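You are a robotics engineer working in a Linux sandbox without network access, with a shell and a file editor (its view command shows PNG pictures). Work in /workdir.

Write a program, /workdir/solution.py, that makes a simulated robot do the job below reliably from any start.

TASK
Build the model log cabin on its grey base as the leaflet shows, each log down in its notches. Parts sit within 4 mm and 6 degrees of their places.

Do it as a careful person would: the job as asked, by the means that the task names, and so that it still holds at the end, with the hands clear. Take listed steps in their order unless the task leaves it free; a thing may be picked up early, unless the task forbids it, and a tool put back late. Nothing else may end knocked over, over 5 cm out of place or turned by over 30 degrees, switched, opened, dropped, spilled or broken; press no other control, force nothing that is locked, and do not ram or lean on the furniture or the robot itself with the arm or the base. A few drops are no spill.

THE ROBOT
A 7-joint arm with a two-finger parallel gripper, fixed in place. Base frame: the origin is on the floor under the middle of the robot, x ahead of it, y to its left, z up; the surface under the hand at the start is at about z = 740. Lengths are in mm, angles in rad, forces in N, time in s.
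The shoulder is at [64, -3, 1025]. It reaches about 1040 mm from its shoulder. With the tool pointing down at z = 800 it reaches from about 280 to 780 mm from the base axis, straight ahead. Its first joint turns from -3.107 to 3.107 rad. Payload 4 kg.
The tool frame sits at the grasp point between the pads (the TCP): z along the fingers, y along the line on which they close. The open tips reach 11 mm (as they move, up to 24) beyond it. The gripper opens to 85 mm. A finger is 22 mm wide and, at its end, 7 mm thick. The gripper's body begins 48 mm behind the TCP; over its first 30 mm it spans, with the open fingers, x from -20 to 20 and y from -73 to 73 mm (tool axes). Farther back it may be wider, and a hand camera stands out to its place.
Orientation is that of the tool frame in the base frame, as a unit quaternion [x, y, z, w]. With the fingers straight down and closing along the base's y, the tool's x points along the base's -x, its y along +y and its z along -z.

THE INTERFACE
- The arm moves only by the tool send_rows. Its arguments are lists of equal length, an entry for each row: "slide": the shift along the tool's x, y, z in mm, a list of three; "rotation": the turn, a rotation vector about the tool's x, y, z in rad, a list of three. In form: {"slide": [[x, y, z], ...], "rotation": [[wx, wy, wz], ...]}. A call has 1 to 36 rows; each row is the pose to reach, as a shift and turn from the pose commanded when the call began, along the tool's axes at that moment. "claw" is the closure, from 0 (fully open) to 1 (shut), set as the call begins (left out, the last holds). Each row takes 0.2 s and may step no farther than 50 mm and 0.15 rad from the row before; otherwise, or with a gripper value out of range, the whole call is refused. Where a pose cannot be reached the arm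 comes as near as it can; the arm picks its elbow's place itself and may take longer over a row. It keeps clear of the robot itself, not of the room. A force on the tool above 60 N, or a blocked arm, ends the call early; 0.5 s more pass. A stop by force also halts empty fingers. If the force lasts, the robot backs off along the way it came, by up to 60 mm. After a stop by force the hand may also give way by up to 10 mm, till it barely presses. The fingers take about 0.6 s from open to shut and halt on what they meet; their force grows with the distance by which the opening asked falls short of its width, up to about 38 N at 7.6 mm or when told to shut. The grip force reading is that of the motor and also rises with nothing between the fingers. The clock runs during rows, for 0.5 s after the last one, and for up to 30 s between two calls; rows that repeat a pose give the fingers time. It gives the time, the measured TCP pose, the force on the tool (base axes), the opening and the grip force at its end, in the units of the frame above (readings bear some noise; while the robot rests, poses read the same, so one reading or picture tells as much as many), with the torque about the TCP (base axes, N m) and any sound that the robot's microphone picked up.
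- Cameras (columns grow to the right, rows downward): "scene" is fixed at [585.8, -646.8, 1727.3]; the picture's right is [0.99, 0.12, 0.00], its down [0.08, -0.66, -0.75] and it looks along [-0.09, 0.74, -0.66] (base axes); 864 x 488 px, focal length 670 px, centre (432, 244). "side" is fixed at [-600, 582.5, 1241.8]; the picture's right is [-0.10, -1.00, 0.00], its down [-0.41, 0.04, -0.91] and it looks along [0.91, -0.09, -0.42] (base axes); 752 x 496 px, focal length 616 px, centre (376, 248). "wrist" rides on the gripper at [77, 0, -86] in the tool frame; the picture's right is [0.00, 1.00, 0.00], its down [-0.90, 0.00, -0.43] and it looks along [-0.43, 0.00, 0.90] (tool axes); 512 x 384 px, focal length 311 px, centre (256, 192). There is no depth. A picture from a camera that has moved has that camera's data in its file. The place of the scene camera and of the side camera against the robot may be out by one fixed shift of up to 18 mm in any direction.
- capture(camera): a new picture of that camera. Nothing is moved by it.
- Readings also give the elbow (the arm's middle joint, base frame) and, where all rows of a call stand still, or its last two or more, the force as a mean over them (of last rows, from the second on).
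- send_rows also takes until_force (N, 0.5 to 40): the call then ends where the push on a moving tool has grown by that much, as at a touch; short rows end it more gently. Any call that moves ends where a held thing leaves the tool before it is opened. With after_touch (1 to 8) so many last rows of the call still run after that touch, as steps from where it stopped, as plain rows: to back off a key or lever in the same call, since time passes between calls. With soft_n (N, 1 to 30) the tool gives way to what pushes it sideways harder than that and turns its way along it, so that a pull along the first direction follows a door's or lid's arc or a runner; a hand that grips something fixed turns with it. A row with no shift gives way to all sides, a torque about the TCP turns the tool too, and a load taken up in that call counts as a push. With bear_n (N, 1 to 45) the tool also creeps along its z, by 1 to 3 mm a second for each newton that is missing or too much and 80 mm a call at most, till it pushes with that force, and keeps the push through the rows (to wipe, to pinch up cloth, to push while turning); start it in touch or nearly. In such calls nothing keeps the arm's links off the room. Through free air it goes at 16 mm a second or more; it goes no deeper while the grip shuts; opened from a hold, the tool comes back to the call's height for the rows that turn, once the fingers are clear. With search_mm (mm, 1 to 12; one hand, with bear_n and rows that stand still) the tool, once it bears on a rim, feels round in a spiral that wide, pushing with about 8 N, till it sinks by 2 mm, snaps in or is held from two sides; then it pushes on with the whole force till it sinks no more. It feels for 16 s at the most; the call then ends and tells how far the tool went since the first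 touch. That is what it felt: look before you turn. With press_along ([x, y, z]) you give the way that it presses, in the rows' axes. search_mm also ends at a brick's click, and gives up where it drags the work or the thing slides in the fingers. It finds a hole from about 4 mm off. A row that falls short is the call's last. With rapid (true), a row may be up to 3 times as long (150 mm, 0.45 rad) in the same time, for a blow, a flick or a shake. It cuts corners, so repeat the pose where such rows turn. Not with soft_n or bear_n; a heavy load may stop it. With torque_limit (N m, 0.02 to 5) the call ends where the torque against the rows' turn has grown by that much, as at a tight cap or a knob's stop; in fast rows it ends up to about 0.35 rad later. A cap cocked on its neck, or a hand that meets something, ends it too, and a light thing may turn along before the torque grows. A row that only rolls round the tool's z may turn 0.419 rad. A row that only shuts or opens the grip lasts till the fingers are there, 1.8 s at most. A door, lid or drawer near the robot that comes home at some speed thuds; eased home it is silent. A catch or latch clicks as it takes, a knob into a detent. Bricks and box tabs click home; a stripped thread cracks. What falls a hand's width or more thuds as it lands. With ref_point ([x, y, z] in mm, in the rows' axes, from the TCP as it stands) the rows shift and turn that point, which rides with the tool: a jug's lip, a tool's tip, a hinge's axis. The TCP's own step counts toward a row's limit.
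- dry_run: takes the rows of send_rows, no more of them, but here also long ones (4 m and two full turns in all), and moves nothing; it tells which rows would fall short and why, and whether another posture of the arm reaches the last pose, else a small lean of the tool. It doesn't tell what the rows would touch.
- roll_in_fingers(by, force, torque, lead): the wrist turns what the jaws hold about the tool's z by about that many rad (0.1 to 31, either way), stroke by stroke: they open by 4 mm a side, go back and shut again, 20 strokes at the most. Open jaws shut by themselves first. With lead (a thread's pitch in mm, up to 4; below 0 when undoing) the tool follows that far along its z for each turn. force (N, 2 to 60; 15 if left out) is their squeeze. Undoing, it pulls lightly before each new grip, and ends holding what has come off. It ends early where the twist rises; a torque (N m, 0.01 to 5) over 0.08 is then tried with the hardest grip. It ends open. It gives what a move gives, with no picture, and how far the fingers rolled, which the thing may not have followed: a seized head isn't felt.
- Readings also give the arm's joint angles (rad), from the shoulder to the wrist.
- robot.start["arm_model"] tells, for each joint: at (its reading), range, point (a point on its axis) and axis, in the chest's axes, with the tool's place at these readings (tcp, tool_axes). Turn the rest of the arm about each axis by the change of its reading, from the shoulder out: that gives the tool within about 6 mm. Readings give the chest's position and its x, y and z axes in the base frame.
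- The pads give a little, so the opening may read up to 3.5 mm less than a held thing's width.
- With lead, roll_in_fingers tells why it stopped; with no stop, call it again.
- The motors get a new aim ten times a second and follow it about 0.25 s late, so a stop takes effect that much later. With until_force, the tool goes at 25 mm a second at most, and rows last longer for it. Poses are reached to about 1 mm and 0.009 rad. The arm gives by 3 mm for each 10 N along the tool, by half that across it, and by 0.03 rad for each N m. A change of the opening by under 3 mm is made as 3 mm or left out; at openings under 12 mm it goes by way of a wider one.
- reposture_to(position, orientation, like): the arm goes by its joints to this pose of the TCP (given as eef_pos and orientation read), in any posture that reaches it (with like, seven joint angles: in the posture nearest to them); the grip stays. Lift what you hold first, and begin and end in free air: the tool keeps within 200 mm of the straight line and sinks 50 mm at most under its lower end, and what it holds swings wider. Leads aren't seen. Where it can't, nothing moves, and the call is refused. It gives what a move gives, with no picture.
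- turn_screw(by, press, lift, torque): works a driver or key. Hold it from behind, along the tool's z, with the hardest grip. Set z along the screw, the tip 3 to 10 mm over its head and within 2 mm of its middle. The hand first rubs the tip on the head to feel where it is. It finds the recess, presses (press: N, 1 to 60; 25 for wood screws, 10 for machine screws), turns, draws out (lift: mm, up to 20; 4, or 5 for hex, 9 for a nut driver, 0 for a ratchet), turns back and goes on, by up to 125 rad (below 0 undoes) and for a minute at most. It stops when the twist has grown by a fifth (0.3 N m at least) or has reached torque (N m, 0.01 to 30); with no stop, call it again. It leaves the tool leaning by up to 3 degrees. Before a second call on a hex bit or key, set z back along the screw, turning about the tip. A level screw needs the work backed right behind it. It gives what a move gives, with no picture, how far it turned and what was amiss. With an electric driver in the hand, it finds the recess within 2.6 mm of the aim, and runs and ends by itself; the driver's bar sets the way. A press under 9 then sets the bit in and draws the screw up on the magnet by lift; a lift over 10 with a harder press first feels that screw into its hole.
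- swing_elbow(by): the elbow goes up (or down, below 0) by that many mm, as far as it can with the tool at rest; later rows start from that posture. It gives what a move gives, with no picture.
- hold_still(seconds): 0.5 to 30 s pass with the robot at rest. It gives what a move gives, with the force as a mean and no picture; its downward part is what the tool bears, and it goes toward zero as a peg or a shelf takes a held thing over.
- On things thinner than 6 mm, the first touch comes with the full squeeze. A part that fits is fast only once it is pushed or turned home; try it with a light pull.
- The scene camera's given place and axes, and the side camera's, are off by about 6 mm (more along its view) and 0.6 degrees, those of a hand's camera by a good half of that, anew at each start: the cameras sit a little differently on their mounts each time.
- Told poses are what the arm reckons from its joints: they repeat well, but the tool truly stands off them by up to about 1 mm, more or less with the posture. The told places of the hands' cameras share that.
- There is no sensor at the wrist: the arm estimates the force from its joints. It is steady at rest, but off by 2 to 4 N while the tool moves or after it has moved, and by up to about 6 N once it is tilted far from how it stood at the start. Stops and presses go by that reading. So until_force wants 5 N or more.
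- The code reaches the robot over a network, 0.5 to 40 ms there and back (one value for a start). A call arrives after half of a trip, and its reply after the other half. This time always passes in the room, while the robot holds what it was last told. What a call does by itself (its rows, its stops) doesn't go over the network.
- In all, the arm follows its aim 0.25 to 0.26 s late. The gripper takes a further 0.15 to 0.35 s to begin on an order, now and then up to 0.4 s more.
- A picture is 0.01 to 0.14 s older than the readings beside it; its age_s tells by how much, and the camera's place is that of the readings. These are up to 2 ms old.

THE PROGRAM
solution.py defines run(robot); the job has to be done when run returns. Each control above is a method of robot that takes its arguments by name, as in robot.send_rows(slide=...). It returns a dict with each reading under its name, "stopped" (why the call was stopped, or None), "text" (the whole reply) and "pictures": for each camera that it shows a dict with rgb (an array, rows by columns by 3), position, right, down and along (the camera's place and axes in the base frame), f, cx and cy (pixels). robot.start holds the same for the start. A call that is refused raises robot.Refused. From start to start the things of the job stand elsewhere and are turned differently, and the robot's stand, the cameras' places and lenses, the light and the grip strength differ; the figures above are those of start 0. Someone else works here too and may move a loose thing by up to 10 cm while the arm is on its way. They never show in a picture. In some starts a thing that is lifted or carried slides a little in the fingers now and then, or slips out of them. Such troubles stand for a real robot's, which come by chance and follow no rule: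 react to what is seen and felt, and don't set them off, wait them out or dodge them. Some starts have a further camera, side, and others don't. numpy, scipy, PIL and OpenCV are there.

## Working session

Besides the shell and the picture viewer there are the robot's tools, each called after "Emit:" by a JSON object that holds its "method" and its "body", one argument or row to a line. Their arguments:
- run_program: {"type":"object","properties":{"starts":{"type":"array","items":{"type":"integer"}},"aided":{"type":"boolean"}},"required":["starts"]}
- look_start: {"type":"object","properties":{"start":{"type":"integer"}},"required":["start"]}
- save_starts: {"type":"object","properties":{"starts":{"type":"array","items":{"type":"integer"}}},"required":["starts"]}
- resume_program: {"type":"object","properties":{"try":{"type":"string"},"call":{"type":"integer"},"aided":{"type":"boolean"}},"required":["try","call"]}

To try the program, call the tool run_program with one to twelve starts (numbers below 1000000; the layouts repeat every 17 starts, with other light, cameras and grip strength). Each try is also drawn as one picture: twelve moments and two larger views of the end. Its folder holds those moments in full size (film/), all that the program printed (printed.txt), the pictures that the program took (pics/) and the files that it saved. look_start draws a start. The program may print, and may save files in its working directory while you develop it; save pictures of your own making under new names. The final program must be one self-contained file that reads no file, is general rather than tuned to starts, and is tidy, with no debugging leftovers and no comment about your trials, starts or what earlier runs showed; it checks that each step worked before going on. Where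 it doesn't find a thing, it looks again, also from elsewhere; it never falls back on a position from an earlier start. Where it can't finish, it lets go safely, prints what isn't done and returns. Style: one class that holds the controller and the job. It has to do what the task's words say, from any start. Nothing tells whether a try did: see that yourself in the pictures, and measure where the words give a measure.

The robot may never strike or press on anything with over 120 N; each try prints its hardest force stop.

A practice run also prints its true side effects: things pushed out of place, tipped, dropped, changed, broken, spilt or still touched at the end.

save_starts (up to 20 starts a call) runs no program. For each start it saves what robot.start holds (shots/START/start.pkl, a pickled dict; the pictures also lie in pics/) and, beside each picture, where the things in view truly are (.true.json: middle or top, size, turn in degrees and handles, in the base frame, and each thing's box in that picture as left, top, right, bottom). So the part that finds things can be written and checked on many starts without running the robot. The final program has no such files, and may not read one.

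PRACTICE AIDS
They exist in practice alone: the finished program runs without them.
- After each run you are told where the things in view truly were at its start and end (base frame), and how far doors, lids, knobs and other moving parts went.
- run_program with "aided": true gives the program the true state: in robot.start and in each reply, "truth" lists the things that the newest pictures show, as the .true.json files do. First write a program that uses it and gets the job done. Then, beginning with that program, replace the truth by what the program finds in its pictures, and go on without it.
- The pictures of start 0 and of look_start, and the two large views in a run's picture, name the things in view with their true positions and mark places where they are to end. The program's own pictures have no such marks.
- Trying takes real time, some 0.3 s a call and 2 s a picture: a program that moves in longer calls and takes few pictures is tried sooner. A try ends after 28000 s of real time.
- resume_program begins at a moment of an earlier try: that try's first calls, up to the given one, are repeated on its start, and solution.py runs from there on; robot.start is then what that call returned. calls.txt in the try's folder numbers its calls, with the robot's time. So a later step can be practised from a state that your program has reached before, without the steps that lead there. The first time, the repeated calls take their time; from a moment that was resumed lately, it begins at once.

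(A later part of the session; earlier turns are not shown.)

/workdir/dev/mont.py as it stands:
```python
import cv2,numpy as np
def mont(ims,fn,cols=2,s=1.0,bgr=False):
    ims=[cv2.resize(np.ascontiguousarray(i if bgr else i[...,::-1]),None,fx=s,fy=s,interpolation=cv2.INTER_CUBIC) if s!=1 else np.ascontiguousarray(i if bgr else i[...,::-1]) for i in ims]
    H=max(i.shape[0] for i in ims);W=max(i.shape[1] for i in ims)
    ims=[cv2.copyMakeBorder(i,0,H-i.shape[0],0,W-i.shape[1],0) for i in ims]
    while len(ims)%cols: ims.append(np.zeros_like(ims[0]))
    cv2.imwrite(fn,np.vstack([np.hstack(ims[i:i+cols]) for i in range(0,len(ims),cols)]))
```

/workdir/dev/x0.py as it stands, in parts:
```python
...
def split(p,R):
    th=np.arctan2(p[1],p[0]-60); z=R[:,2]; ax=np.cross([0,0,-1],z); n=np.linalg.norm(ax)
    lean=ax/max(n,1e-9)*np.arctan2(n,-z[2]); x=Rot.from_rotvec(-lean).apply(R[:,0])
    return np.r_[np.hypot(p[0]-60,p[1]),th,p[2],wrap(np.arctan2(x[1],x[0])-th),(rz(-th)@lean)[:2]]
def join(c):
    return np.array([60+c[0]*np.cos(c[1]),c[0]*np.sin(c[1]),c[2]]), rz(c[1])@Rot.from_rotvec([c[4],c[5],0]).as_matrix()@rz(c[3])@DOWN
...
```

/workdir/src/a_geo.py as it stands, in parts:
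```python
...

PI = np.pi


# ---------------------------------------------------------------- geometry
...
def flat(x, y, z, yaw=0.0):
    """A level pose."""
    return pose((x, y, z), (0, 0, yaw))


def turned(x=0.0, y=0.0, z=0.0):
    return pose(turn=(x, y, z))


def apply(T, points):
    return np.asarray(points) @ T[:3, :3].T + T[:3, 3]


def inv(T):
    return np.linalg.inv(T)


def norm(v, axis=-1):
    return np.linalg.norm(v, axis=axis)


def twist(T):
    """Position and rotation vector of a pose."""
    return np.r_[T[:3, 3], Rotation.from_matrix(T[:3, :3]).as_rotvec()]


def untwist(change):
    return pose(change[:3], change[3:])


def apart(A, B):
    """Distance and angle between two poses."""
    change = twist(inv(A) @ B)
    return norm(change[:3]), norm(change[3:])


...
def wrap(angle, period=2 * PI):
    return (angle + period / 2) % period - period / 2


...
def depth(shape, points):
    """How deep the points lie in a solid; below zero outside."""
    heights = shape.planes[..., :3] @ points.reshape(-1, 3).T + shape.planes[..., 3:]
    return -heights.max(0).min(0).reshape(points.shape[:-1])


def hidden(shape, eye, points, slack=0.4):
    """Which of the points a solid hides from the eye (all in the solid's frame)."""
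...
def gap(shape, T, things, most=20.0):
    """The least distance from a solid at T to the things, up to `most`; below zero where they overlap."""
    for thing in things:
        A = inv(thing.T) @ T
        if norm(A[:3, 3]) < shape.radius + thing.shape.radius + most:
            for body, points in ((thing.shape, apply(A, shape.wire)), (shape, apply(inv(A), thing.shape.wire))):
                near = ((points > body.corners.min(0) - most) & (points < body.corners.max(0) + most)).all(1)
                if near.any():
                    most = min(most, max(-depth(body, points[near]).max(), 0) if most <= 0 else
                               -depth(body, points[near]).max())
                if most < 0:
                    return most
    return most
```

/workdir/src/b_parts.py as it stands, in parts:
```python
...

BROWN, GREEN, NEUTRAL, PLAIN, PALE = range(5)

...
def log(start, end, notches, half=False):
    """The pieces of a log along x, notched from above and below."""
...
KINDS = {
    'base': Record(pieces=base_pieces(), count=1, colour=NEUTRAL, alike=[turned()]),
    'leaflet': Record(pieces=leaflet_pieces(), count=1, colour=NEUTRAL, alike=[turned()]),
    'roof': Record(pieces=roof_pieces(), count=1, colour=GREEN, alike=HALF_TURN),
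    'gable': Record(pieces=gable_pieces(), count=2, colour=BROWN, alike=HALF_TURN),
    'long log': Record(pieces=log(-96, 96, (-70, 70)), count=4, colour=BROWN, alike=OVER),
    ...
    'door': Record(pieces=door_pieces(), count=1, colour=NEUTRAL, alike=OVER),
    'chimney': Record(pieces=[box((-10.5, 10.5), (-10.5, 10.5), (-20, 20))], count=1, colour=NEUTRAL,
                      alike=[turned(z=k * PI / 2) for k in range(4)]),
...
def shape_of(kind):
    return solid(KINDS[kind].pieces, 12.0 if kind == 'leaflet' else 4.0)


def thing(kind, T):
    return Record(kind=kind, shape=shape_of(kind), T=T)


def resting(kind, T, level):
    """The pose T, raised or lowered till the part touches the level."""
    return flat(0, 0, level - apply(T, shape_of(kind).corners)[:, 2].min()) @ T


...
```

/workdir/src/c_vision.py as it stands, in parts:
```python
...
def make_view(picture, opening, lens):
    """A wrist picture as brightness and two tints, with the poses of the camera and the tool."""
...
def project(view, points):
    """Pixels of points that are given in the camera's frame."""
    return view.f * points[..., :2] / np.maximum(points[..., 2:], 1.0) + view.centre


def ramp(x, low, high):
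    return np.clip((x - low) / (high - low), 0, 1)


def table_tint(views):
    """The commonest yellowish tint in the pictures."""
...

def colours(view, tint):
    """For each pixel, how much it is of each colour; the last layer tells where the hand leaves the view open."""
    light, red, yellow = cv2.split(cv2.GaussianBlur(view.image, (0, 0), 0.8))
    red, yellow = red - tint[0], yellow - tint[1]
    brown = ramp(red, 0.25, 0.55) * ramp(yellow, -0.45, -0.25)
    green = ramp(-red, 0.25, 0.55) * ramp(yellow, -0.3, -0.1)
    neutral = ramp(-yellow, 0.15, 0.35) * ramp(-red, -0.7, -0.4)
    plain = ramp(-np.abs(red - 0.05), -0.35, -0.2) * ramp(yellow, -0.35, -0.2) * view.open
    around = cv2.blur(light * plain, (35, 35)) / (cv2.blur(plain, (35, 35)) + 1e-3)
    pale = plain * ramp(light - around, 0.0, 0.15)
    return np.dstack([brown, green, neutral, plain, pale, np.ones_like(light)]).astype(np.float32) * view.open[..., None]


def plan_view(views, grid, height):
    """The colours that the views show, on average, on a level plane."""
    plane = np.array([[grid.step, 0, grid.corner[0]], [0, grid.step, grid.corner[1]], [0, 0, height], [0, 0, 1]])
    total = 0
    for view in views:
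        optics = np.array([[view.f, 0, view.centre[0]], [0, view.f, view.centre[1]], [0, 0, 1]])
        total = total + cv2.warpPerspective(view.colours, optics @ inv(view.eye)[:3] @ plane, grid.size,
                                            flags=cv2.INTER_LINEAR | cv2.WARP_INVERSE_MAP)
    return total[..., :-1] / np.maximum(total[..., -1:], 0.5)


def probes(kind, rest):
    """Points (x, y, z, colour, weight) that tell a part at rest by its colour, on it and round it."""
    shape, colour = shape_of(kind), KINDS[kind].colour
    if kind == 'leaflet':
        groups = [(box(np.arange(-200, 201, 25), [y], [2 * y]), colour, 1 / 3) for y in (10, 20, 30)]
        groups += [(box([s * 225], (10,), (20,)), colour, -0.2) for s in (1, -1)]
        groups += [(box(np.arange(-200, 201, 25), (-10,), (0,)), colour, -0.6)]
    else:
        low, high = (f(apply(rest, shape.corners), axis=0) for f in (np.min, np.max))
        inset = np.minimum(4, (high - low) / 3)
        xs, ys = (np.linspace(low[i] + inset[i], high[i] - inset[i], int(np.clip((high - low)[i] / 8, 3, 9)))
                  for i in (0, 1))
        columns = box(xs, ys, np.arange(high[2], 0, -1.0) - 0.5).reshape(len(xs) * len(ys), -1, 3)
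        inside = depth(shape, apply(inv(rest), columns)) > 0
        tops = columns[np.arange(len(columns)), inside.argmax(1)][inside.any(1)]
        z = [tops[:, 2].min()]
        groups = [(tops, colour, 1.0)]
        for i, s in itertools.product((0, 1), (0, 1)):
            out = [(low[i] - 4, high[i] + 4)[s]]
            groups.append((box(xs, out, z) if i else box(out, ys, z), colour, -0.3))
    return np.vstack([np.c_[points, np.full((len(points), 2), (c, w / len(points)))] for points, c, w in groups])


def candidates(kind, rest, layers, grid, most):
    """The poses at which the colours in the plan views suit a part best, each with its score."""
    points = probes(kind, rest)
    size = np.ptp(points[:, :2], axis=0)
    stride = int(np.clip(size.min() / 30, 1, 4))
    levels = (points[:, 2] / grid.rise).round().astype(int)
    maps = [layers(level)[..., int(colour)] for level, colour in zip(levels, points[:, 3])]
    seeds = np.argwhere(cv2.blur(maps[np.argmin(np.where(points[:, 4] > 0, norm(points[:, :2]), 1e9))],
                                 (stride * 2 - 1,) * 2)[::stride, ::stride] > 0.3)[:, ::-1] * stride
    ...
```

View /workdir/tmp/a.png

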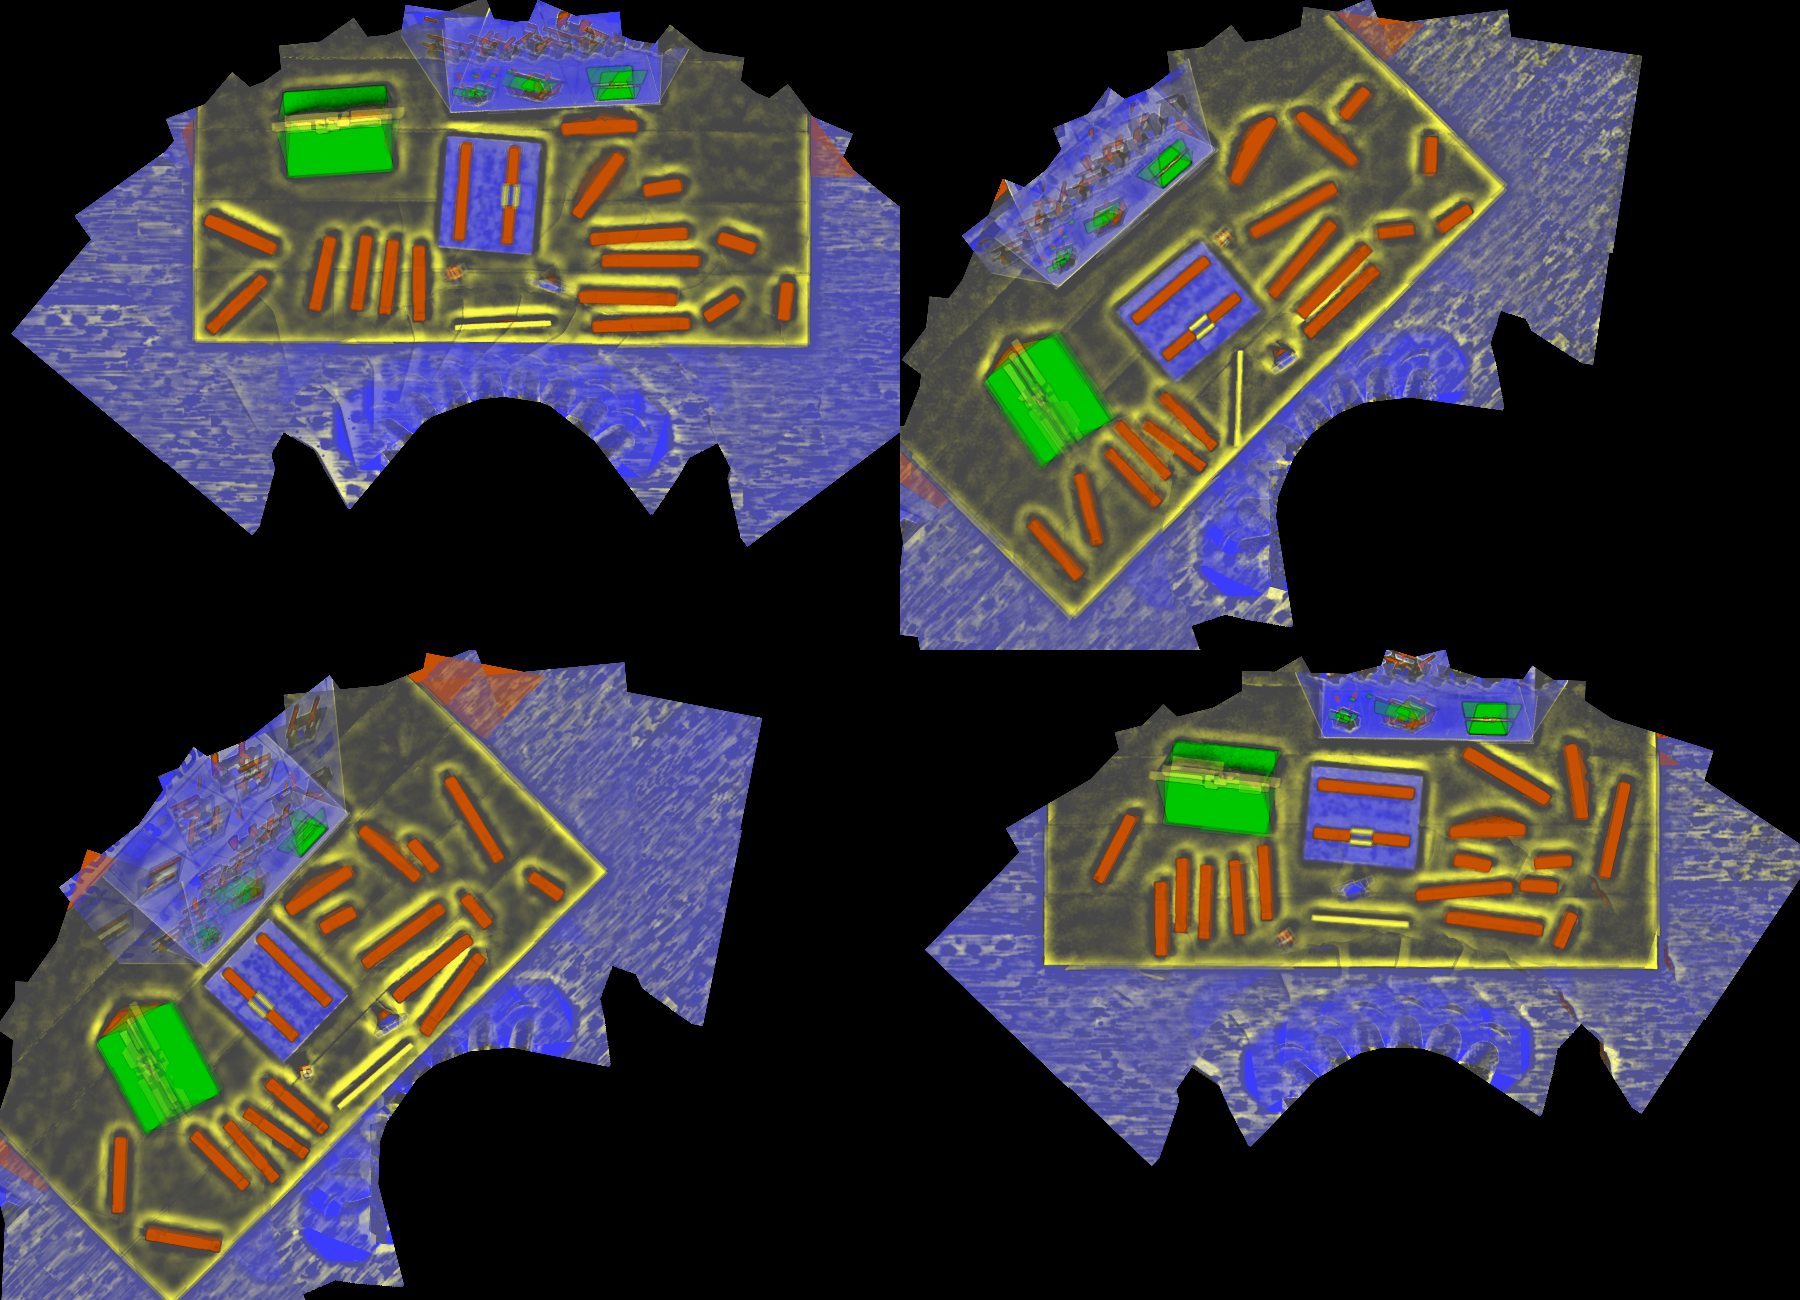

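```bash
cd /workdir && python - <<'E'
s=open('src/c_vision.py').read()
s=s[:s.index('def candidates')]
s=s.replace('''    around = cv2.blur(light * plain, (35, 35)) / (cv2.blur(plain, (35, 35)) + 1e-3)
    pale = plain * ramp(light - around, 0.0, 0.15)
''','''    wide = np.ones((int(7000 / max(view.eye[2, 3] - TABLE, 150)),) * 2)
    around = cv2.dilate(cv2.erode(cv2.blur(light, (5, 5)) * (plain > 0.3), wide), wide, iterations=3)
    pale = plain * ramp(light - around, 0.0, 0.15) * (around > 0)
''')
s+='''def candidates(kind, rest, plan, most):
    """The poses at which the colours in a plan suit a part best, each with its score."""
    points = probes(kind, rest)
    levels = (points[:, 2] / 8).round().astype(int)
    for level in set(levels) - set(plan.layers):
        plan.layers[level] = plan_view(plan.views, plan, plan.level + 8 * level)
    keys, index = np.unique(np.c_[levels, points[:, 3]].astype(int), axis=0, return_inverse=True)
    maps = np.array([plan.layers[level][..., colour] for level, colour in keys])
    stride = int(np.clip(np.ptp(points[:, :2], axis=0).min() / 14, 1, 3))
    likely = cv2.dilate(maps.max(0), np.ones((stride * 3,) * 2)) > 0.4
    seeds = np.argwhere((likely & plan.area)[::stride, ::stride])[:, ::-1] * stride
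    period = PI if any(apart(rest @ A @ inv(rest), turned(z=PI))[1] < 0.1 for A in KINDS[kind].alike) else 2 * PI
    yaws = np.arange(0, period, min(0.2, 1.5 * stride * plan.step / norm(points[:, :2]).max()))
    cell, scores = np.array([1, plan.size[0]]), []
    for yaw in yaws:
        offsets = (apply(turned(z=yaw), points[:, :3])[:, :2] / plan.step).round().astype(int) @ cell
        scores.append(maps.take((seeds @ cell)[:, None] + offsets + index.ravel() * maps[0].size, mode='clip')
                      @ points[:, 4].astype(np.float32))
    scores, found = np.array(scores), []
    while len(found) < most and scores.size and scores.max() > 0.1:
        i, j = np.unravel_index(scores.argmax(), scores.shape)
        found.append((scores[i, j], flat(*(plan.corner + seeds[j] * plan.step), plan.level, yaws[i]) @ rest))
        along, across = apply(turned(z=-yaws[i]), np.c_[seeds - seeds[j], seeds[:, 0]] * plan.step).T[:2]
        size = np.ptp(points[:, :2], axis=0)
        scores[np.ix_(np.abs(wrap(yaws - yaws[i], period)) < 0.8,
                      (np.abs(along) < 0.4 * size[0]) & (np.abs(across) < 0.5 * size[1]))] = 0
    return found


# ---------------------------------------------------------------- edges

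def visible_edges(view, part, others):
    """Points on a part's edges that a view should show, and how their pixels follow a shift of the points."""
    shape, A = part.shape, inv(view.eye) @ part.T
    seen = apply(A, shape.points)
    pixel = project(view, seen)
    index = np.flatnonzero((seen[:, 2] > 20) & (pixel > 4).all(1) & (pixel < np.array(view.open.shape[::-1]) - 5).all(1))
    index = index[view.open[pixel[index, 1].astype(int), pixel[index, 0].astype(int)] > 0] if not part.held else index
    eye, ray = view.eye[:3, 3], part.T[:3, 3] - view.eye[:3, 3]
    for other in [part] + [x for x in others if x is not part] + [view.hand] * part.held:
        off = other.T[:3, 3] - eye
        if len(index) and norm(off - ray * np.clip(off @ ray / (ray @ ray), 0, 1)) < shape.radius + other.shape.radius:
            into = inv(other.T)
            index = index[~hidden(other.shape, apply(into, eye), apply(into @ part.T, shape.points[index]))]
    seen, pixel = seen[index], pixel[index]
    tangent = project(view, seen + shape.along[index] @ A[:3, :3].T) - pixel
    length = norm(tangent) + 1e-9
    tangent /= length[:, None]
    normal = np.c_[-tangent[:, 1], tangent[:, 0]]
    sides = ((project(view, seen[:, None] + shape.sides[index] @ A[:3, :3].T) - pixel[:, None]) * normal[:, None]).sum(2)
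    outline = sides[:, 0] * sides[:, 1] > 0
    keep = (length > 0.3 * view.f / seen[:, 2]) & (outline | (np.abs(sides).min(1) > 2.5))
    rate = np.c_[normal, -(normal * seen[:, :2]).sum(1) / seen[:, 2]] * view.f / seen[:, 2:]
    return Record(view=view, pixel=pixel[keep], tangent=tangent[keep], normal=normal[keep], outline=outline[keep],
                  point=apply(view.eye, seen[keep]), rate=rate[keep] @ view.eye[:3, :3].T)


def all_edges(views, parts, others):
    found = [visible_edges(view, part, others) for view in views for part in parts]
    return [edges for edges in found if len(edges.pixel)]


def jacobian(edges, frame):
    """Pixels across the edges for each unit of a twist that is given in a frame."""
    rate = edges.rate @ frame[:3, :3]
    return np.c_[rate, np.cross(apply(inv(frame), edges.point), rate)]


def strength(edges, reach):
    """How strong an edge of the right direction is, from 0 to 1, at half pixels across each point."""
    offsets = np.arange(-reach - 1, reach + 1.01, 0.5)
    across = edges.pixel[:, None] + edges.normal[:, None] * offsets[:, None]
    before, at, after = (cv2.remap(edges.view.image, (across + k * edges.tangent[:, None]).astype(np.float32), None,
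                                   cv2.INTER_LINEAR, borderMode=cv2.BORDER_REPLICATE) for k in (-1.5, 0, 1.5))
    mean = (before + at + after) / 3
    step = norm(mean[:, 4:] - mean[:, :-4])
    clean = np.maximum(step - norm((after - before)[:, 2:-2]) * 2 / 3, 0)
    return step, clean / (clean + 0.15)


def nearest_edge(edges, reach):
    """The offset in pixels from each point to the likeliest edge in the picture, and that edge's strength."""
    step, power = strength(edges, reach + 0.5)
    a, b, c = step[:, :-2], step[:, 1:-1], step[:, 2:]
    offsets = np.arange(-reach, reach + 0.01, 0.5)
    power = np.where((b >= a) & (b > c), power[:, 1:-1], 0)
    best = np.arange(len(power)), (power * np.exp(-0.5 * (offsets / (0.6 * reach)) ** 2)).argmax(1)
    return offsets[best[1]] + 0.25 * (a - c)[best] / np.minimum((a - 2 * b + c)[best], -1e-6), power[best]


def shift(parts, frame, change):
    """Moves parts together by a twist that is given in a frame."""
    motion = frame @ untwist(change) @ inv(frame)
    for part in parts:
        part.T = motion @ part.T


def best_change(found, jacobians, spread):
    """The twist within about the spread that lays most points on edges, by a search that narrows."""
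    J = np.vstack(jacobians).astype(np.float32)
    reach = int(np.clip(2.5 * np.percentile(norm(J * spread), 90), 3, 45))
    power = np.vstack([strength(edges, reach)[1] * (1 + edges.outline[:, None]) for edges in found])
    power = cv2.GaussianBlur(power.astype(np.float32), (7, 1), 1.2)
    power = np.pad(np.maximum(power - power.mean(1, keepdims=True), 0), ((0, 0), (1, 1)))
    rate = np.abs(J[:, :3]) / norm(J[:, :3])[:, None]
    weight = (rate ** 2 / ((rate ** 2).sum(0) + 8) ** 0.7).sum(1)
    random = np.random.default_rng(0)
    use = random.permutation(len(J))[:500]
    J, power, weight = J[use], power[use], weight[use]
    best = np.zeros((1, 6))
    for scale, keep in ((1, 40), (0.4, 20), (0.15, 8), (0.06, 1)):
        tries = np.vstack([best, np.repeat(best, 1200 // len(best), 0) + random.normal(size=(1200, 6)) * spread * scale])
        column = np.clip(2 * (tries.astype(np.float32) @ J.T + reach) + 1.5, 0, power.shape[1] - 1).astype(int)
        score = power[np.arange(len(J)), column] @ weight
        best = tries[np.argsort(-score * (1 - 0.01 * ((tries / np.maximum(spread, 1e-9)) ** 2).sum(1)))[:keep]]
    return best[0]


def normal_equations(edges, J, reach):
    offset, power = nearest_edge(edges, reach)
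    weight = 0.5 * power * (power > 0.15) / (1 + (4 * offset / reach) ** 2) ** 2
    return J.T @ (J * weight[:, None]), J.T @ (weight * offset)


def fit(views, parts, others, spread, frame=None, rounds=1):
    """Moves parts as one body onto their edges in the views. The spread is a twist in the frame (or the first part's)."""
    frame = parts[0].T if frame is None else frame
    spread, start = np.maximum(spread, 1e-6), parts[0].T
    for reach in [0] * rounds + [3, 2, 2]:
        found = all_edges(views, parts, others)
        if not found:
            return
        jacobians = [jacobian(edges, frame) for edges in found]
        if reach:
            H, b = (sum(x) for x in zip(*(normal_equations(e, J, reach) for e, J in zip(found, jacobians))))
            so_far = twist(inv(frame) @ parts[0].T @ inv(start) @ frame)
            shift(parts, frame, np.linalg.solve(H + np.diag(spread ** -2), b - so_far / spread ** 2))
        else:
            shift(parts, frame, best_change(found, jacobians, spread))


def agreement(views, part, others):
    """How well a part lies on edges in the views, lengthwise and crosswise, and how much of it they show."""
    hits, total = np.zeros(3), np.zeros(3)
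    for edges in all_edges(views, [part], others):
        offset, power = nearest_edge(edges, 2)
        rate = edges.rate @ part.T[:3, :3]
        weight = (rate / norm(rate)[:, None]) ** 4 * (1 + edges.outline[:, None])
        hits += (power * np.exp(-0.5 * (offset / 0.9) ** 2)) @ weight
        total += weight.sum(0)
    share = total / (total + 6)
    return np.exp(share @ np.log(hits / (total + 1e-9) + 0.02) / (share.sum() + 1e-9)) * (total.sum() > 0), total.sum()
'''
open('src/c_vision.py','w').write(s)
s=open('src/a_geo.py').read()
s=s.replace("PI = np.pi\n","PI = np.pi\nTABLE = 740.0\n")
s=s.replace('''                    most = min(most, max(-depth(body, points[near]).max(), 0) if most <= 0 else
                               -depth(body, points[near]).max())''','''                    most = min(most, -depth(body, points[near]).max())''')
open('src/a_geo.py','w').write(s)
s=open('src/b_parts.py').read()
s=s.replace("shape=shape_of(kind), T=T)","shape=shape_of(kind), T=T, held=False)")
open('src/b_parts.py','w').write(s)
E
cat > dev/lib.py <<'E'
import sys,pickle,time,json,glob; sys.path.insert(0,'/workdir/dev')
for _f in sorted(glob.glob('/workdir/src/[a-y]_*.py')): exec(compile(open(_f).read(),_f,'exec'))
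from mont import mont
np.set_printoptions(suppress=True,precision=2,linewidth=170)
def drawv(view,rgb,parts,others=None,k=2):
    im=cv2.resize(rgb,None,fx=k,fy=k,interpolation=cv2.INTER_CUBIC)
    im=np.clip(255*(im/230.)**.8,0,255).astype(np.uint8)
    for e in all_edges([view],parts,parts if others is None else others):
        r,w=nearest_edge(e,2)
        for u,t,rr,ww in zip(e.pixel,e.tangent,r,w):
            p=(u+.5)*k-.5; cv2.line(im,tuple(np.round((p-t*k*.6)*16).astype(int)),tuple(np.round((p+t*k*.6)*16).astype(int)),(0,255,255) if abs(rr)<.9 and ww>.15 else (255,0,255),1,cv2.LINE_AA,4)
    return im
def truth(k):
    T={}
    for f in glob.glob(f'/workdir/shots/{k%17}/pics/*.true.json'):
        for t in json.load(open(f))['things']: T[(t['name'],tuple(t['centre']))]=t
    return list(T.values())
E
cat > dev/t1.py <<'E'
from lib import *
k=int(sys.argv[1])
S=pickle.load(open(f'/workdir/runs/005_start{k}/shots.pkl','rb'))
V=[make_view(s[1],s[4],np.eye(4)) for s in S]; tint=table_tint(V)
for v in V: v.colours=colours(v,tint)
plan=Record(corner=np.array((-300.,-900)),step=2.,size=(750,1000),views=V,level=TABLE,layers={})
M=plan_view(V,plan,TABLE)
n,lab,st,_=cv2.connectedComponentsWithStats((cv2.blur(M[...,PLAIN],(15,15))>.8).astype(np.uint8))
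hull=cv2.convexHull(np.argwhere(lab==1+st[1:,4].argmax())[:,::-1].astype(np.int32))
plan.area=cv2.fillConvexPoly(np.zeros(lab.shape,np.uint8),hull,1)>0
TR=truth(k); allp=[]
for kind,K in KINDS.items():
    t=time.time(); rest=resting(kind,np.eye(4),0)
    C=candidates(kind,rest,plan,K.count*(2 if kind=='short log' else 1)+4); t1=time.time(); out=[]
    for sc,T in C:
        p=thing(kind,T); vs=[v for v in V if norm(v.eye[:2,3]-T[:2,3])<350]
        fit(vs,[p],[],(3,3,0,0,0,min(.15,3/p.shape.radius)))
        a,n=agreement(vs,p,[])
        d=min([norm(np.array(x['centre'][:2])-p.T[:2,3]) for x in TR if kind in x['name']]+[999])
        out.append(f'{sc:.2f}/{a:.2f}'+(f'({d:.0f})' if d<15 else ''))
    print(kind,f'{t1-t:.1f}s {time.time()-t1:.1f}s',' '.join(out))
E
cd dev; for k in 3 14; do python t1.py $k; done
```

```text
base 0.8s 0.5s 0.56/0.27(11) 0.52/0.45(1) 0.33/0.16 0.32/0.16 0.32/0.15
leaflet 1.7s 0.1s 0.56/0.64 0.54/0.15 0.47/0.11 0.46/0.10 0.43/0.11
roof 0.5s 0.2s 0.54/0.47 0.36/0.07 0.27/0.08 0.26/0.08 0.19/0.06
gable 0.5s 0.3s 0.80/0.32 0.77/0.40 0.75/0.35 0.71/0.30 0.70/0.47 0.65/0.37
long log 0.1s 0.4s 0.82/0.49(5) 0.78/0.30 0.73/0.53(5) 0.72/0.51(4) 0.71/0.27 0.71/0.31 0.70/0.36 0.70/0.47(5)
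cross log 0.1s 0.4s 0.88/0.44(6) 0.86/0.53(5) 0.82/0.50(5) 0.81/0.42(6) 0.73/0.52(5) 0.70/0.38 0.69/0.46(7) 0.65/0.26 0.62/0.29 0.60/0.34
short log 0.1s 0.3s 0.92/0.44(5) 0.90/0.49(5) 0.87/0.44(6) 0.85/0.48(6) 0.83/0.24 0.83/0.25 0.82/0.34 0.82/0.31 0.73/0.50(6) 0.71/0.43(6) 0.67/0.45 0.66/0.29
beam 0.2s 0.1s 0.91/0.53 0.51/0.11 0.39/0.20 0.38/0.12 0.37/0.13
door 0.1s 0.1s 0.74/0.42(5) 0.57/0.23 0.55/0.08 0.54/0.20 0.48/0.04
chimney 0.0s 0.0s 0.57/0.03 0.57/0.03 0.47/0.18 0.45/0.19 0.44/0.03
base 1.0s 0.4s 0.49/0.26(3) 0.47/0.60(6) 0.30/0.10 0.29/0.15 0.29/0.14
leaflet 2.6s 0.1s 0.48/0.56 0.44/0.14 0.42/0.17 0.42/0.11 0.41/0.19
roof 0.4s 0.3s 0.61/0.69 0.41/0.11 0.28/0.08 0.19/0.22 0.19/0.10
gable 0.5s 0.3s 0.76/0.49 0.75/0.53 0.74/0.46 0.72/0.54 0.71/0.56 0.66/0.45
long log 0.1s 0.4s 0.91/0.40 0.84/0.64(0) 0.81/0.62(2) 0.71/0.35 0.71/0.61(1) 0.71/0.60(1) 0.70/0.34 0.66/0.38
cross log 0.1s 0.4s 0.82/0.61(0) 0.81/0.62(0) 0.80/0.63(1) 0.75/0.61(0) 0.73/0.61(0) 0.73/0.59(1) 0.71/0.46 0.71/0.44 0.65/0.35 0.65/0.48
short log 0.1s 0.4s 0.95/0.33 0.91/0.40 0.89/0.41 0.87/0.36 0.78/0.51(1) 0.77/0.61(2) 0.77/0.61(2) 0.75/0.57(1) 0.74/0.57(2) 0.72/0.57(2) 0.68/0.52 0.67/0.33
beam 0.1s 0.2s 0.88/0.58 0.41/0.17 0.38/0.11 0.33/0.19 0.32/0.08
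door 0.3s 0.1s 0.65/0.54(1) 0.54/0.09 0.54/0.10 0.54/0.51 0.51/0.12
chimney 0.0s 0.0s 0.55/0.08 0.53/0.08 0.49/0.19 0.48/0.20 0.45/0.00
```

```bash
cd /workdir/dev && cat > t2.py <<'E'
from lib import *
ims=[]
for k,i,x,y in ((3,3,0,0),(13,3,0,0),(14,3,0,0),(16,3,0,0),(7,4,0,0),(10,3,0,0)):
    S=pickle.load(open(f'/workdir/runs/005_start{k}/shots.pkl','rb'))
    V=[make_view(s[1],s[4],np.eye(4)) for s in S]; tint=table_tint(V)
    M=colours(V[i],tint)
    im=M[...,0:1]*[200,80,0]+M[...,1:2]*[0,200,0]+M[...,2:3]*[60,60,255]+M[...,3:4]*[70,70,70]+M[...,4:5]*[180,180,0]
    ims+=[S[i][1]['rgb'][60:300],np.clip(im,0,255).astype(np.uint8)[60:300]]
mont(ims,'/workdir/tmp/a.png',4,1)
E
python t2.py
```

```text
(no output)
```

View /workdir/tmp/a.png

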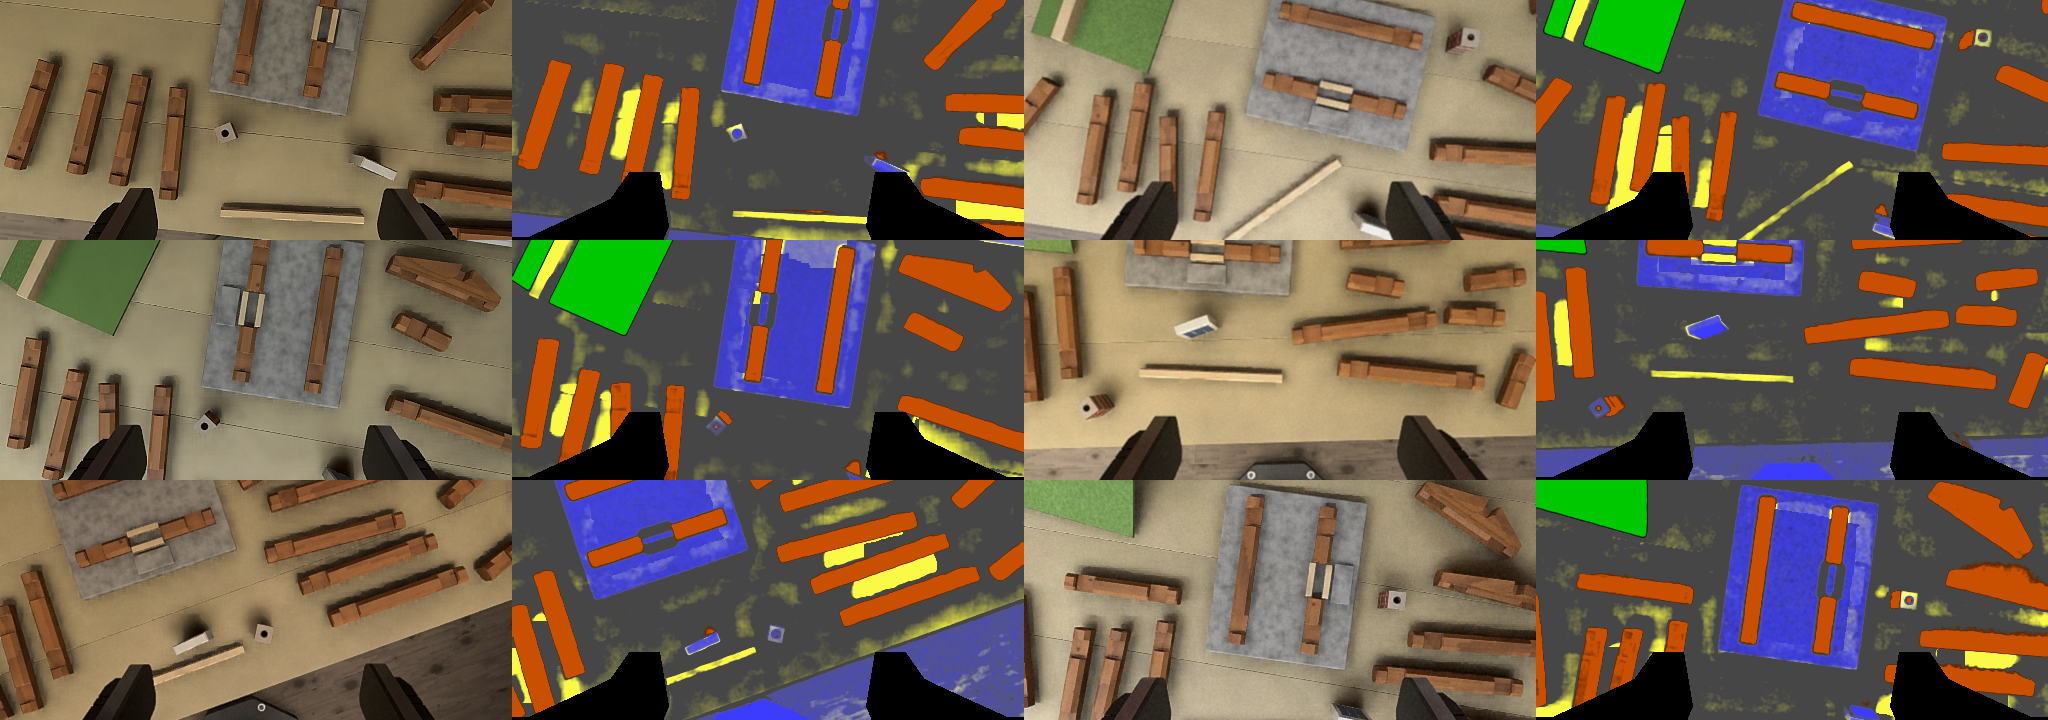

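```bash
cd /workdir && python - <<'E'
s=open('src/c_vision.py').read()
a=s.index('def colours'); b=s.index('def plan_view')
s=s[:a]+'''def colours(view, tint):
    """For each pixel, how much it is of each colour; the last layer tells where the hand leaves the view open."""
    image = cv2.GaussianBlur(view.image, (0, 0), 0.8)
    light, tints = image[..., 0], image[..., 1:] - tint.astype(np.float32)
    for width in (0.3, 0.2):
        plain = ramp(-norm(tints), -width, -width / 2) * view.open
        tints -= cv2.blur(tints * plain[..., None], (91, 91)) / (cv2.blur(plain, (91, 91)) + 0.05)[..., None]
    red, yellow = cv2.split(tints)
    brown = ramp(red, 0.25, 0.55) * ramp(yellow, -0.45, -0.25)
    green = ramp(-red, 0.25, 0.55) * ramp(yellow, -0.3, -0.1)
    neutral = ramp(-yellow, 0.12, 0.3) * ramp(-red, -0.7, -0.4)
    plain = ramp(-np.abs(red - 0.05), -0.35, -0.2) * ramp(yellow, -0.3, -0.15)
    wide = np.ones((int(7000 / max(view.eye[2, 3] - TABLE, 150)),) * 2)
    around = cv2.dilate(cv2.erode(cv2.blur(light, (5, 5)) * (plain > 0.3), wide), wide, iterations=3)
    pale = plain * ramp(light - around, 0.0, 0.15) * (around > 0)
    layers = [brown, green, neutral, ramp(norm(tints), 0.08, 0.22), pale, np.ones_like(light)]
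    return np.dstack(layers).astype(np.float32) * view.open[..., None]


'''+s[b:]
s=s.replace('''            groups.append((box(xs, out, z) if i else box(out, ys, z), colour, -0.3))
''','''            side = box(xs, out, z) if i else box(out, ys, z)
            groups += [(side, colour, -0.3)] + [(side, ODD, -0.1)] * (colour == PALE)
''')
s+='''

def silhouette(view, part):
    mask = np.zeros(view.open.shape, np.uint8)
    for piece in part.shape.pieces:
        seen = apply(inv(view.eye) @ part.T, piece)
        if seen[:, 2].min() > 10:
            cv2.fillConvexPoly(mask, cv2.convexHull((8 * project(view, seen)).astype(np.int32)), 1, shift=3)
    return mask


def contrast(views, part, others):
    """How much more of the part's colour the views show inside its silhouette than round it."""
    sums, cross = np.zeros((2, 2)), np.ones((3, 3))
    for view in views:
        mask, free = silhouette(view, part), view.open > 0
        if not mask.any():
            continue
        for other in others:
            if other is not part and norm(other.T[:2, 3] - part.T[:2, 3]) < part.shape.radius + other.shape.radius + 50:
                free &= silhouette(view, other) == 0
        inner = cv2.erode(mask, cross) > 0
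        outer = cv2.dilate(mask, cross, iterations=5) > cv2.dilate(mask, cross)
        colour = view.colours[..., KINDS[part.kind].colour]
        sums += [(colour[area & free].sum(), (area & free).sum()) for area in (inner, outer)]
    inside, outside = sums[:, 0] / (sums[:, 1] + 10)
    return inside - outside
'''
open('src/c_vision.py','w').write(s)
s=open('src/b_parts.py').read()
s=s.replace("BROWN, GREEN, NEUTRAL, PLAIN, PALE","BROWN, GREEN, NEUTRAL, ODD, PALE").replace("(-20, 20))], count=1, colour=NEUTRAL","(-20, 20))], count=1, colour=ODD")
open('src/b_parts.py','w').write(s)
E
cat > dev/t1.py <<'E'
from lib import *
for k in map(int,sys.argv[1:]):
  S=pickle.load(open(f'/workdir/runs/005_start{k}/shots.pkl','rb')); t=time.time()
  V=[make_view(s[1],s[4],np.eye(4)) for s in S]; tint=table_tint(V)
  for v in V: v.colours=colours(v,tint)
  plan=Record(corner=np.array((-300.,-900)),step=2.,size=(750,1000),views=V,level=TABLE,layers={})
  M=plan_view(V,plan,TABLE)
  n,lab,st,_=cv2.connectedComponentsWithStats((cv2.blur((M[...,ODD]<.5)*(M[...,:].sum(2)>0)*1.,(15,15))>.8).astype(np.uint8))
  seen=cv2.warpPerspective
  n,lab,st,_=cv2.connectedComponentsWithStats((cv2.blur(((M[...,ODD]<.5)&(sum(plan_view([Record(**{**v.__dict__,'colours':v.colours[...,[-1,-1]]})],plan,TABLE)[...,0] for v in V)>.5))*1.,(15,15))>.8).astype(np.uint8))
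  hull=cv2.convexHull(np.argwhere(lab==1+st[1:,4].argmax())[:,::-1].astype(np.int32))
  area=cv2.fillConvexPoly(np.zeros(lab.shape,np.uint8),hull,1)
  TR=truth(k); allp=[]; print('---',k)
  for kind,K in KINDS.items():
    rest=resting(kind,np.eye(4),0); plan.area=area>0
    C=candidates(kind,rest,plan,K.count*(2 if kind=='short log' else 1)+(10 if kind=='gable' else 4)); out=[]
    for sc,T in C:
        p=thing(kind,T); vs=[v for v in V if norm(v.eye[:2,3]-T[:2,3])<350]
        fit(vs,[p],allp,(3,3,0,0,0,min(.15,3/p.shape.radius)))
        a,n=agreement(vs,p,allp); c=contrast(vs,p,allp)
        d=min([norm(np.array(x['centre'][:2])-p.T[:2,3]) for x in TR if kind in x['name']]+[999])
        out.append((a*c,p,f'{a:.2f}/{c:.2f}'+(f'({d:.0f})' if d<15 else '')))
    out.sort(key=lambda x:-x[0]); n=0; txt=[]
    for s,p,tx in out:
        ok=gap(p.shape,p.T,allp)>-3
        if ok and n<K.count:
            n+=1; allp.append(p); txt.append('*'+tx)
            cv2.fillConvexPoly(area,cv2.convexHull(((apply(p.T,p.shape.corners)[:,:2]-plan.corner)/plan.step).astype(np.int32)),0)
        elif len(txt)<K.count+2 and (ok or kind in('short log','base')): txt.append(tx)
    print(kind,' '.join(txt))
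  print(time.time()-t)
  pickle.dump([(p.kind,p.T) for p in allp],open(f'/workdir/tmp/det{k}.pkl','wb'))
E
cd dev; python t1.py 3 7 13 14 16 10
```

```text
--- 3
base *0.45/0.58(1) 0.27/0.58(11) 0.16/0.37
leaflet *0.64/0.41 0.10/0.18 0.15/0.05
roof *0.47/0.73 0.07/0.38 0.09/0.26
gable *0.47/0.97 *0.37/0.96 0.39/0.86 0.40/0.81
long log *0.53/0.97(5) *0.51/0.97(4) *0.49/0.96(5) *0.47/0.93(5) 0.36/0.72 0.32/0.74
cross log *0.53/0.99(5) *0.52/0.97(5) *0.50/0.99(5) *0.46/0.96(7) *0.44/0.97(6) *0.42/0.96(6) 0.25/0.52 0.22/0.51
short log *0.50/0.98(6) *0.49/0.98(6) *0.49/0.97(5) *0.48/0.97(6) 0.44/0.97(6) 0.44/0.97(5)
beam *0.52/0.60 0.19/0.36 0.11/0.51
door *0.42/0.60(5) 0.06/0.17 0.09/0.00
chimney *0.16/0.16 0.16/0.16 0.16/0.14
8.667831420898438
--- 7
base *0.29/0.53(4) 0.19/0.54(8) 0.13/0.30
leaflet *0.53/0.39 0.14/0.16 0.11/0.16
roof *0.27/0.82 0.09/0.26 0.09/0.24
gable *0.34/0.86 *0.32/0.90 0.31/0.79 0.27/0.72
long log *0.33/0.92(1) *0.33/0.91(2) *0.32/0.89(1) *0.34/0.74(5) 0.24/0.76 0.24/0.69
cross log *0.38/0.93(3) *0.36/0.88(3) *0.35/0.83(4) *0.33/0.82(0) *0.32/0.83(5) *0.29/0.91(3) 0.16/0.52 0.12/0.43
short log *0.43/0.94(1) *0.38/0.94(1) 0.37/0.93(1) 0.36/0.95(1) *0.38/0.87(1) 0.33/0.87(2) *0.30/0.90(1)
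beam *0.41/0.58 0.10/0.29 0.08/0.17
door *0.40/0.63(3) 0.16/0.39 0.06/0.20
chimney *0.38/0.73 0.37/0.73 0.17/0.21
7.5015034675598145
--- 13
base *0.32/0.47(5) 0.20/0.33(3) 0.10/0.24
leaflet *0.56/0.31 0.10/0.18 0.12/0.00
roof *0.30/0.84 0.09/0.26
gable *0.37/0.92 *0.35/0.82 0.35/0.78 0.29/0.76
long log *0.43/0.93(1) *0.39/0.92(1) *0.33/0.90(2) *0.31/0.90(3) 0.21/0.75 0.22/0.71
cross log *0.36/0.90(2) *0.33/0.89(3) *0.32/0.92(3) *0.31/0.92(4) *0.30/0.91(3) *0.30/0.87(1) 0.22/0.62 0.12/0.42
short log *0.45/0.95(1) 0.41/0.96(1) *0.40/0.96(2) *0.38/0.92(3) 0.38/0.93(3) 0.34/0.95(2) *0.32/0.91(3)
beam *0.29/0.49 0.14/0.15 0.10/0.15
door *0.38/0.40(4) 0.10/0.04 0.00/0.00
chimney *0.08/0.12 0.11/0.00 0.09/0.00
8.580151557922363
--- 14
base *0.60/0.50(6) 0.26/0.36(3) 0.19/0.31
leaflet *0.56/0.32 0.07/0.32 0.11/0.06
roof *0.69/0.85 0.08/0.29
gable *0.56/0.98 *0.54/0.95 0.53/0.89 0.49/0.85
long log *0.64/0.97(0) *0.62/0.99(2) *0.61/0.98(1) *0.60/0.95(1) 0.49/0.85 0.38/0.74
cross log *0.63/0.98(1) *0.62/0.98(0) *0.61/0.98(0) *0.61/0.97(0) *0.61/0.97(0) *0.59/0.99(1) 0.21/0.50 0.21/0.48
short log *0.61/0.99(2) *0.61/0.99(2) 0.57/0.99(2) 0.57/0.98(2) *0.57/0.97(1) *0.58/0.92(0)
beam *0.58/0.51 0.11/0.43 0.14/0.27
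door *0.54/0.42(1) 0.17/0.32 0.18/0.25
chimney *0.08/0.13 0.00/0.00 0.00/0.00
8.25085711479187
--- 16
base *0.45/0.51(10) 0.24/0.51(5) 0.11/0.30
leaflet *0.28/0.48 0.07/0.18 0.09/-0.00
roof *0.61/0.75 0.08/0.20
gable *0.49/0.96 *0.45/0.88 0.39/0.86 0.38/0.79
long log *0.51/0.97(5) *0.45/0.98(5) *0.43/0.90(5) *0.45/0.86(5) 0.32/0.76 0.28/0.75
cross log *0.50/0.97(5) *0.48/0.96(4) *0.47/0.96(5) *0.47/0.96(5) *0.47/0.94(5) *0.43/0.95(4) 0.18/0.52 0.20/0.46
short log *0.50/0.96(5) 0.47/0.96(5) *0.43/0.92(5) *0.42/0.92(5) *0.41/0.94(4) 0.41/0.92(5)
beam *0.44/0.54 0.23/0.16 0.09/0.16
door *0.35/0.69(5) 0.11/0.00 0.10/0.00
chimney *0.11/0.53 0.09/0.53 0.14/0.25
7.459250450134277
--- 10
base *0.31/0.47(3) 0.26/0.34(3) 0.13/0.35
leaflet *0.31/0.30 0.15/0.22 0.15/0.16
roof *0.30/0.66 0.08/0.40 0.10/0.26
gable *0.33/0.91 *0.36/0.80 0.32/0.85 0.30/0.82
long log *0.41/0.81(4) *0.42/0.77(5) *0.32/0.87(3) *0.29/0.89(2) 0.24/0.69 0.22/0.71
cross log *0.39/0.87(3) *0.34/0.88(4) *0.30/0.90(4) *0.31/0.86(5) *0.30/0.86(4) *0.23/0.61 0.20/0.42 0.14/0.48
short log *0.39/0.91(4) 0.35/0.90(4) *0.31/0.91(3) *0.29/0.88(4) 0.31/0.80(3) 0.27/0.91(2) *0.29/0.79(4)
beam *0.39/0.50 0.15/0.30 0.15/0.28
door *0.46/0.56(5) 0.22/0.25 0.26/0.11(10)
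chimney *0.09/0.22 0.00/0.00 0.00/0.00
10.575273990631104
```

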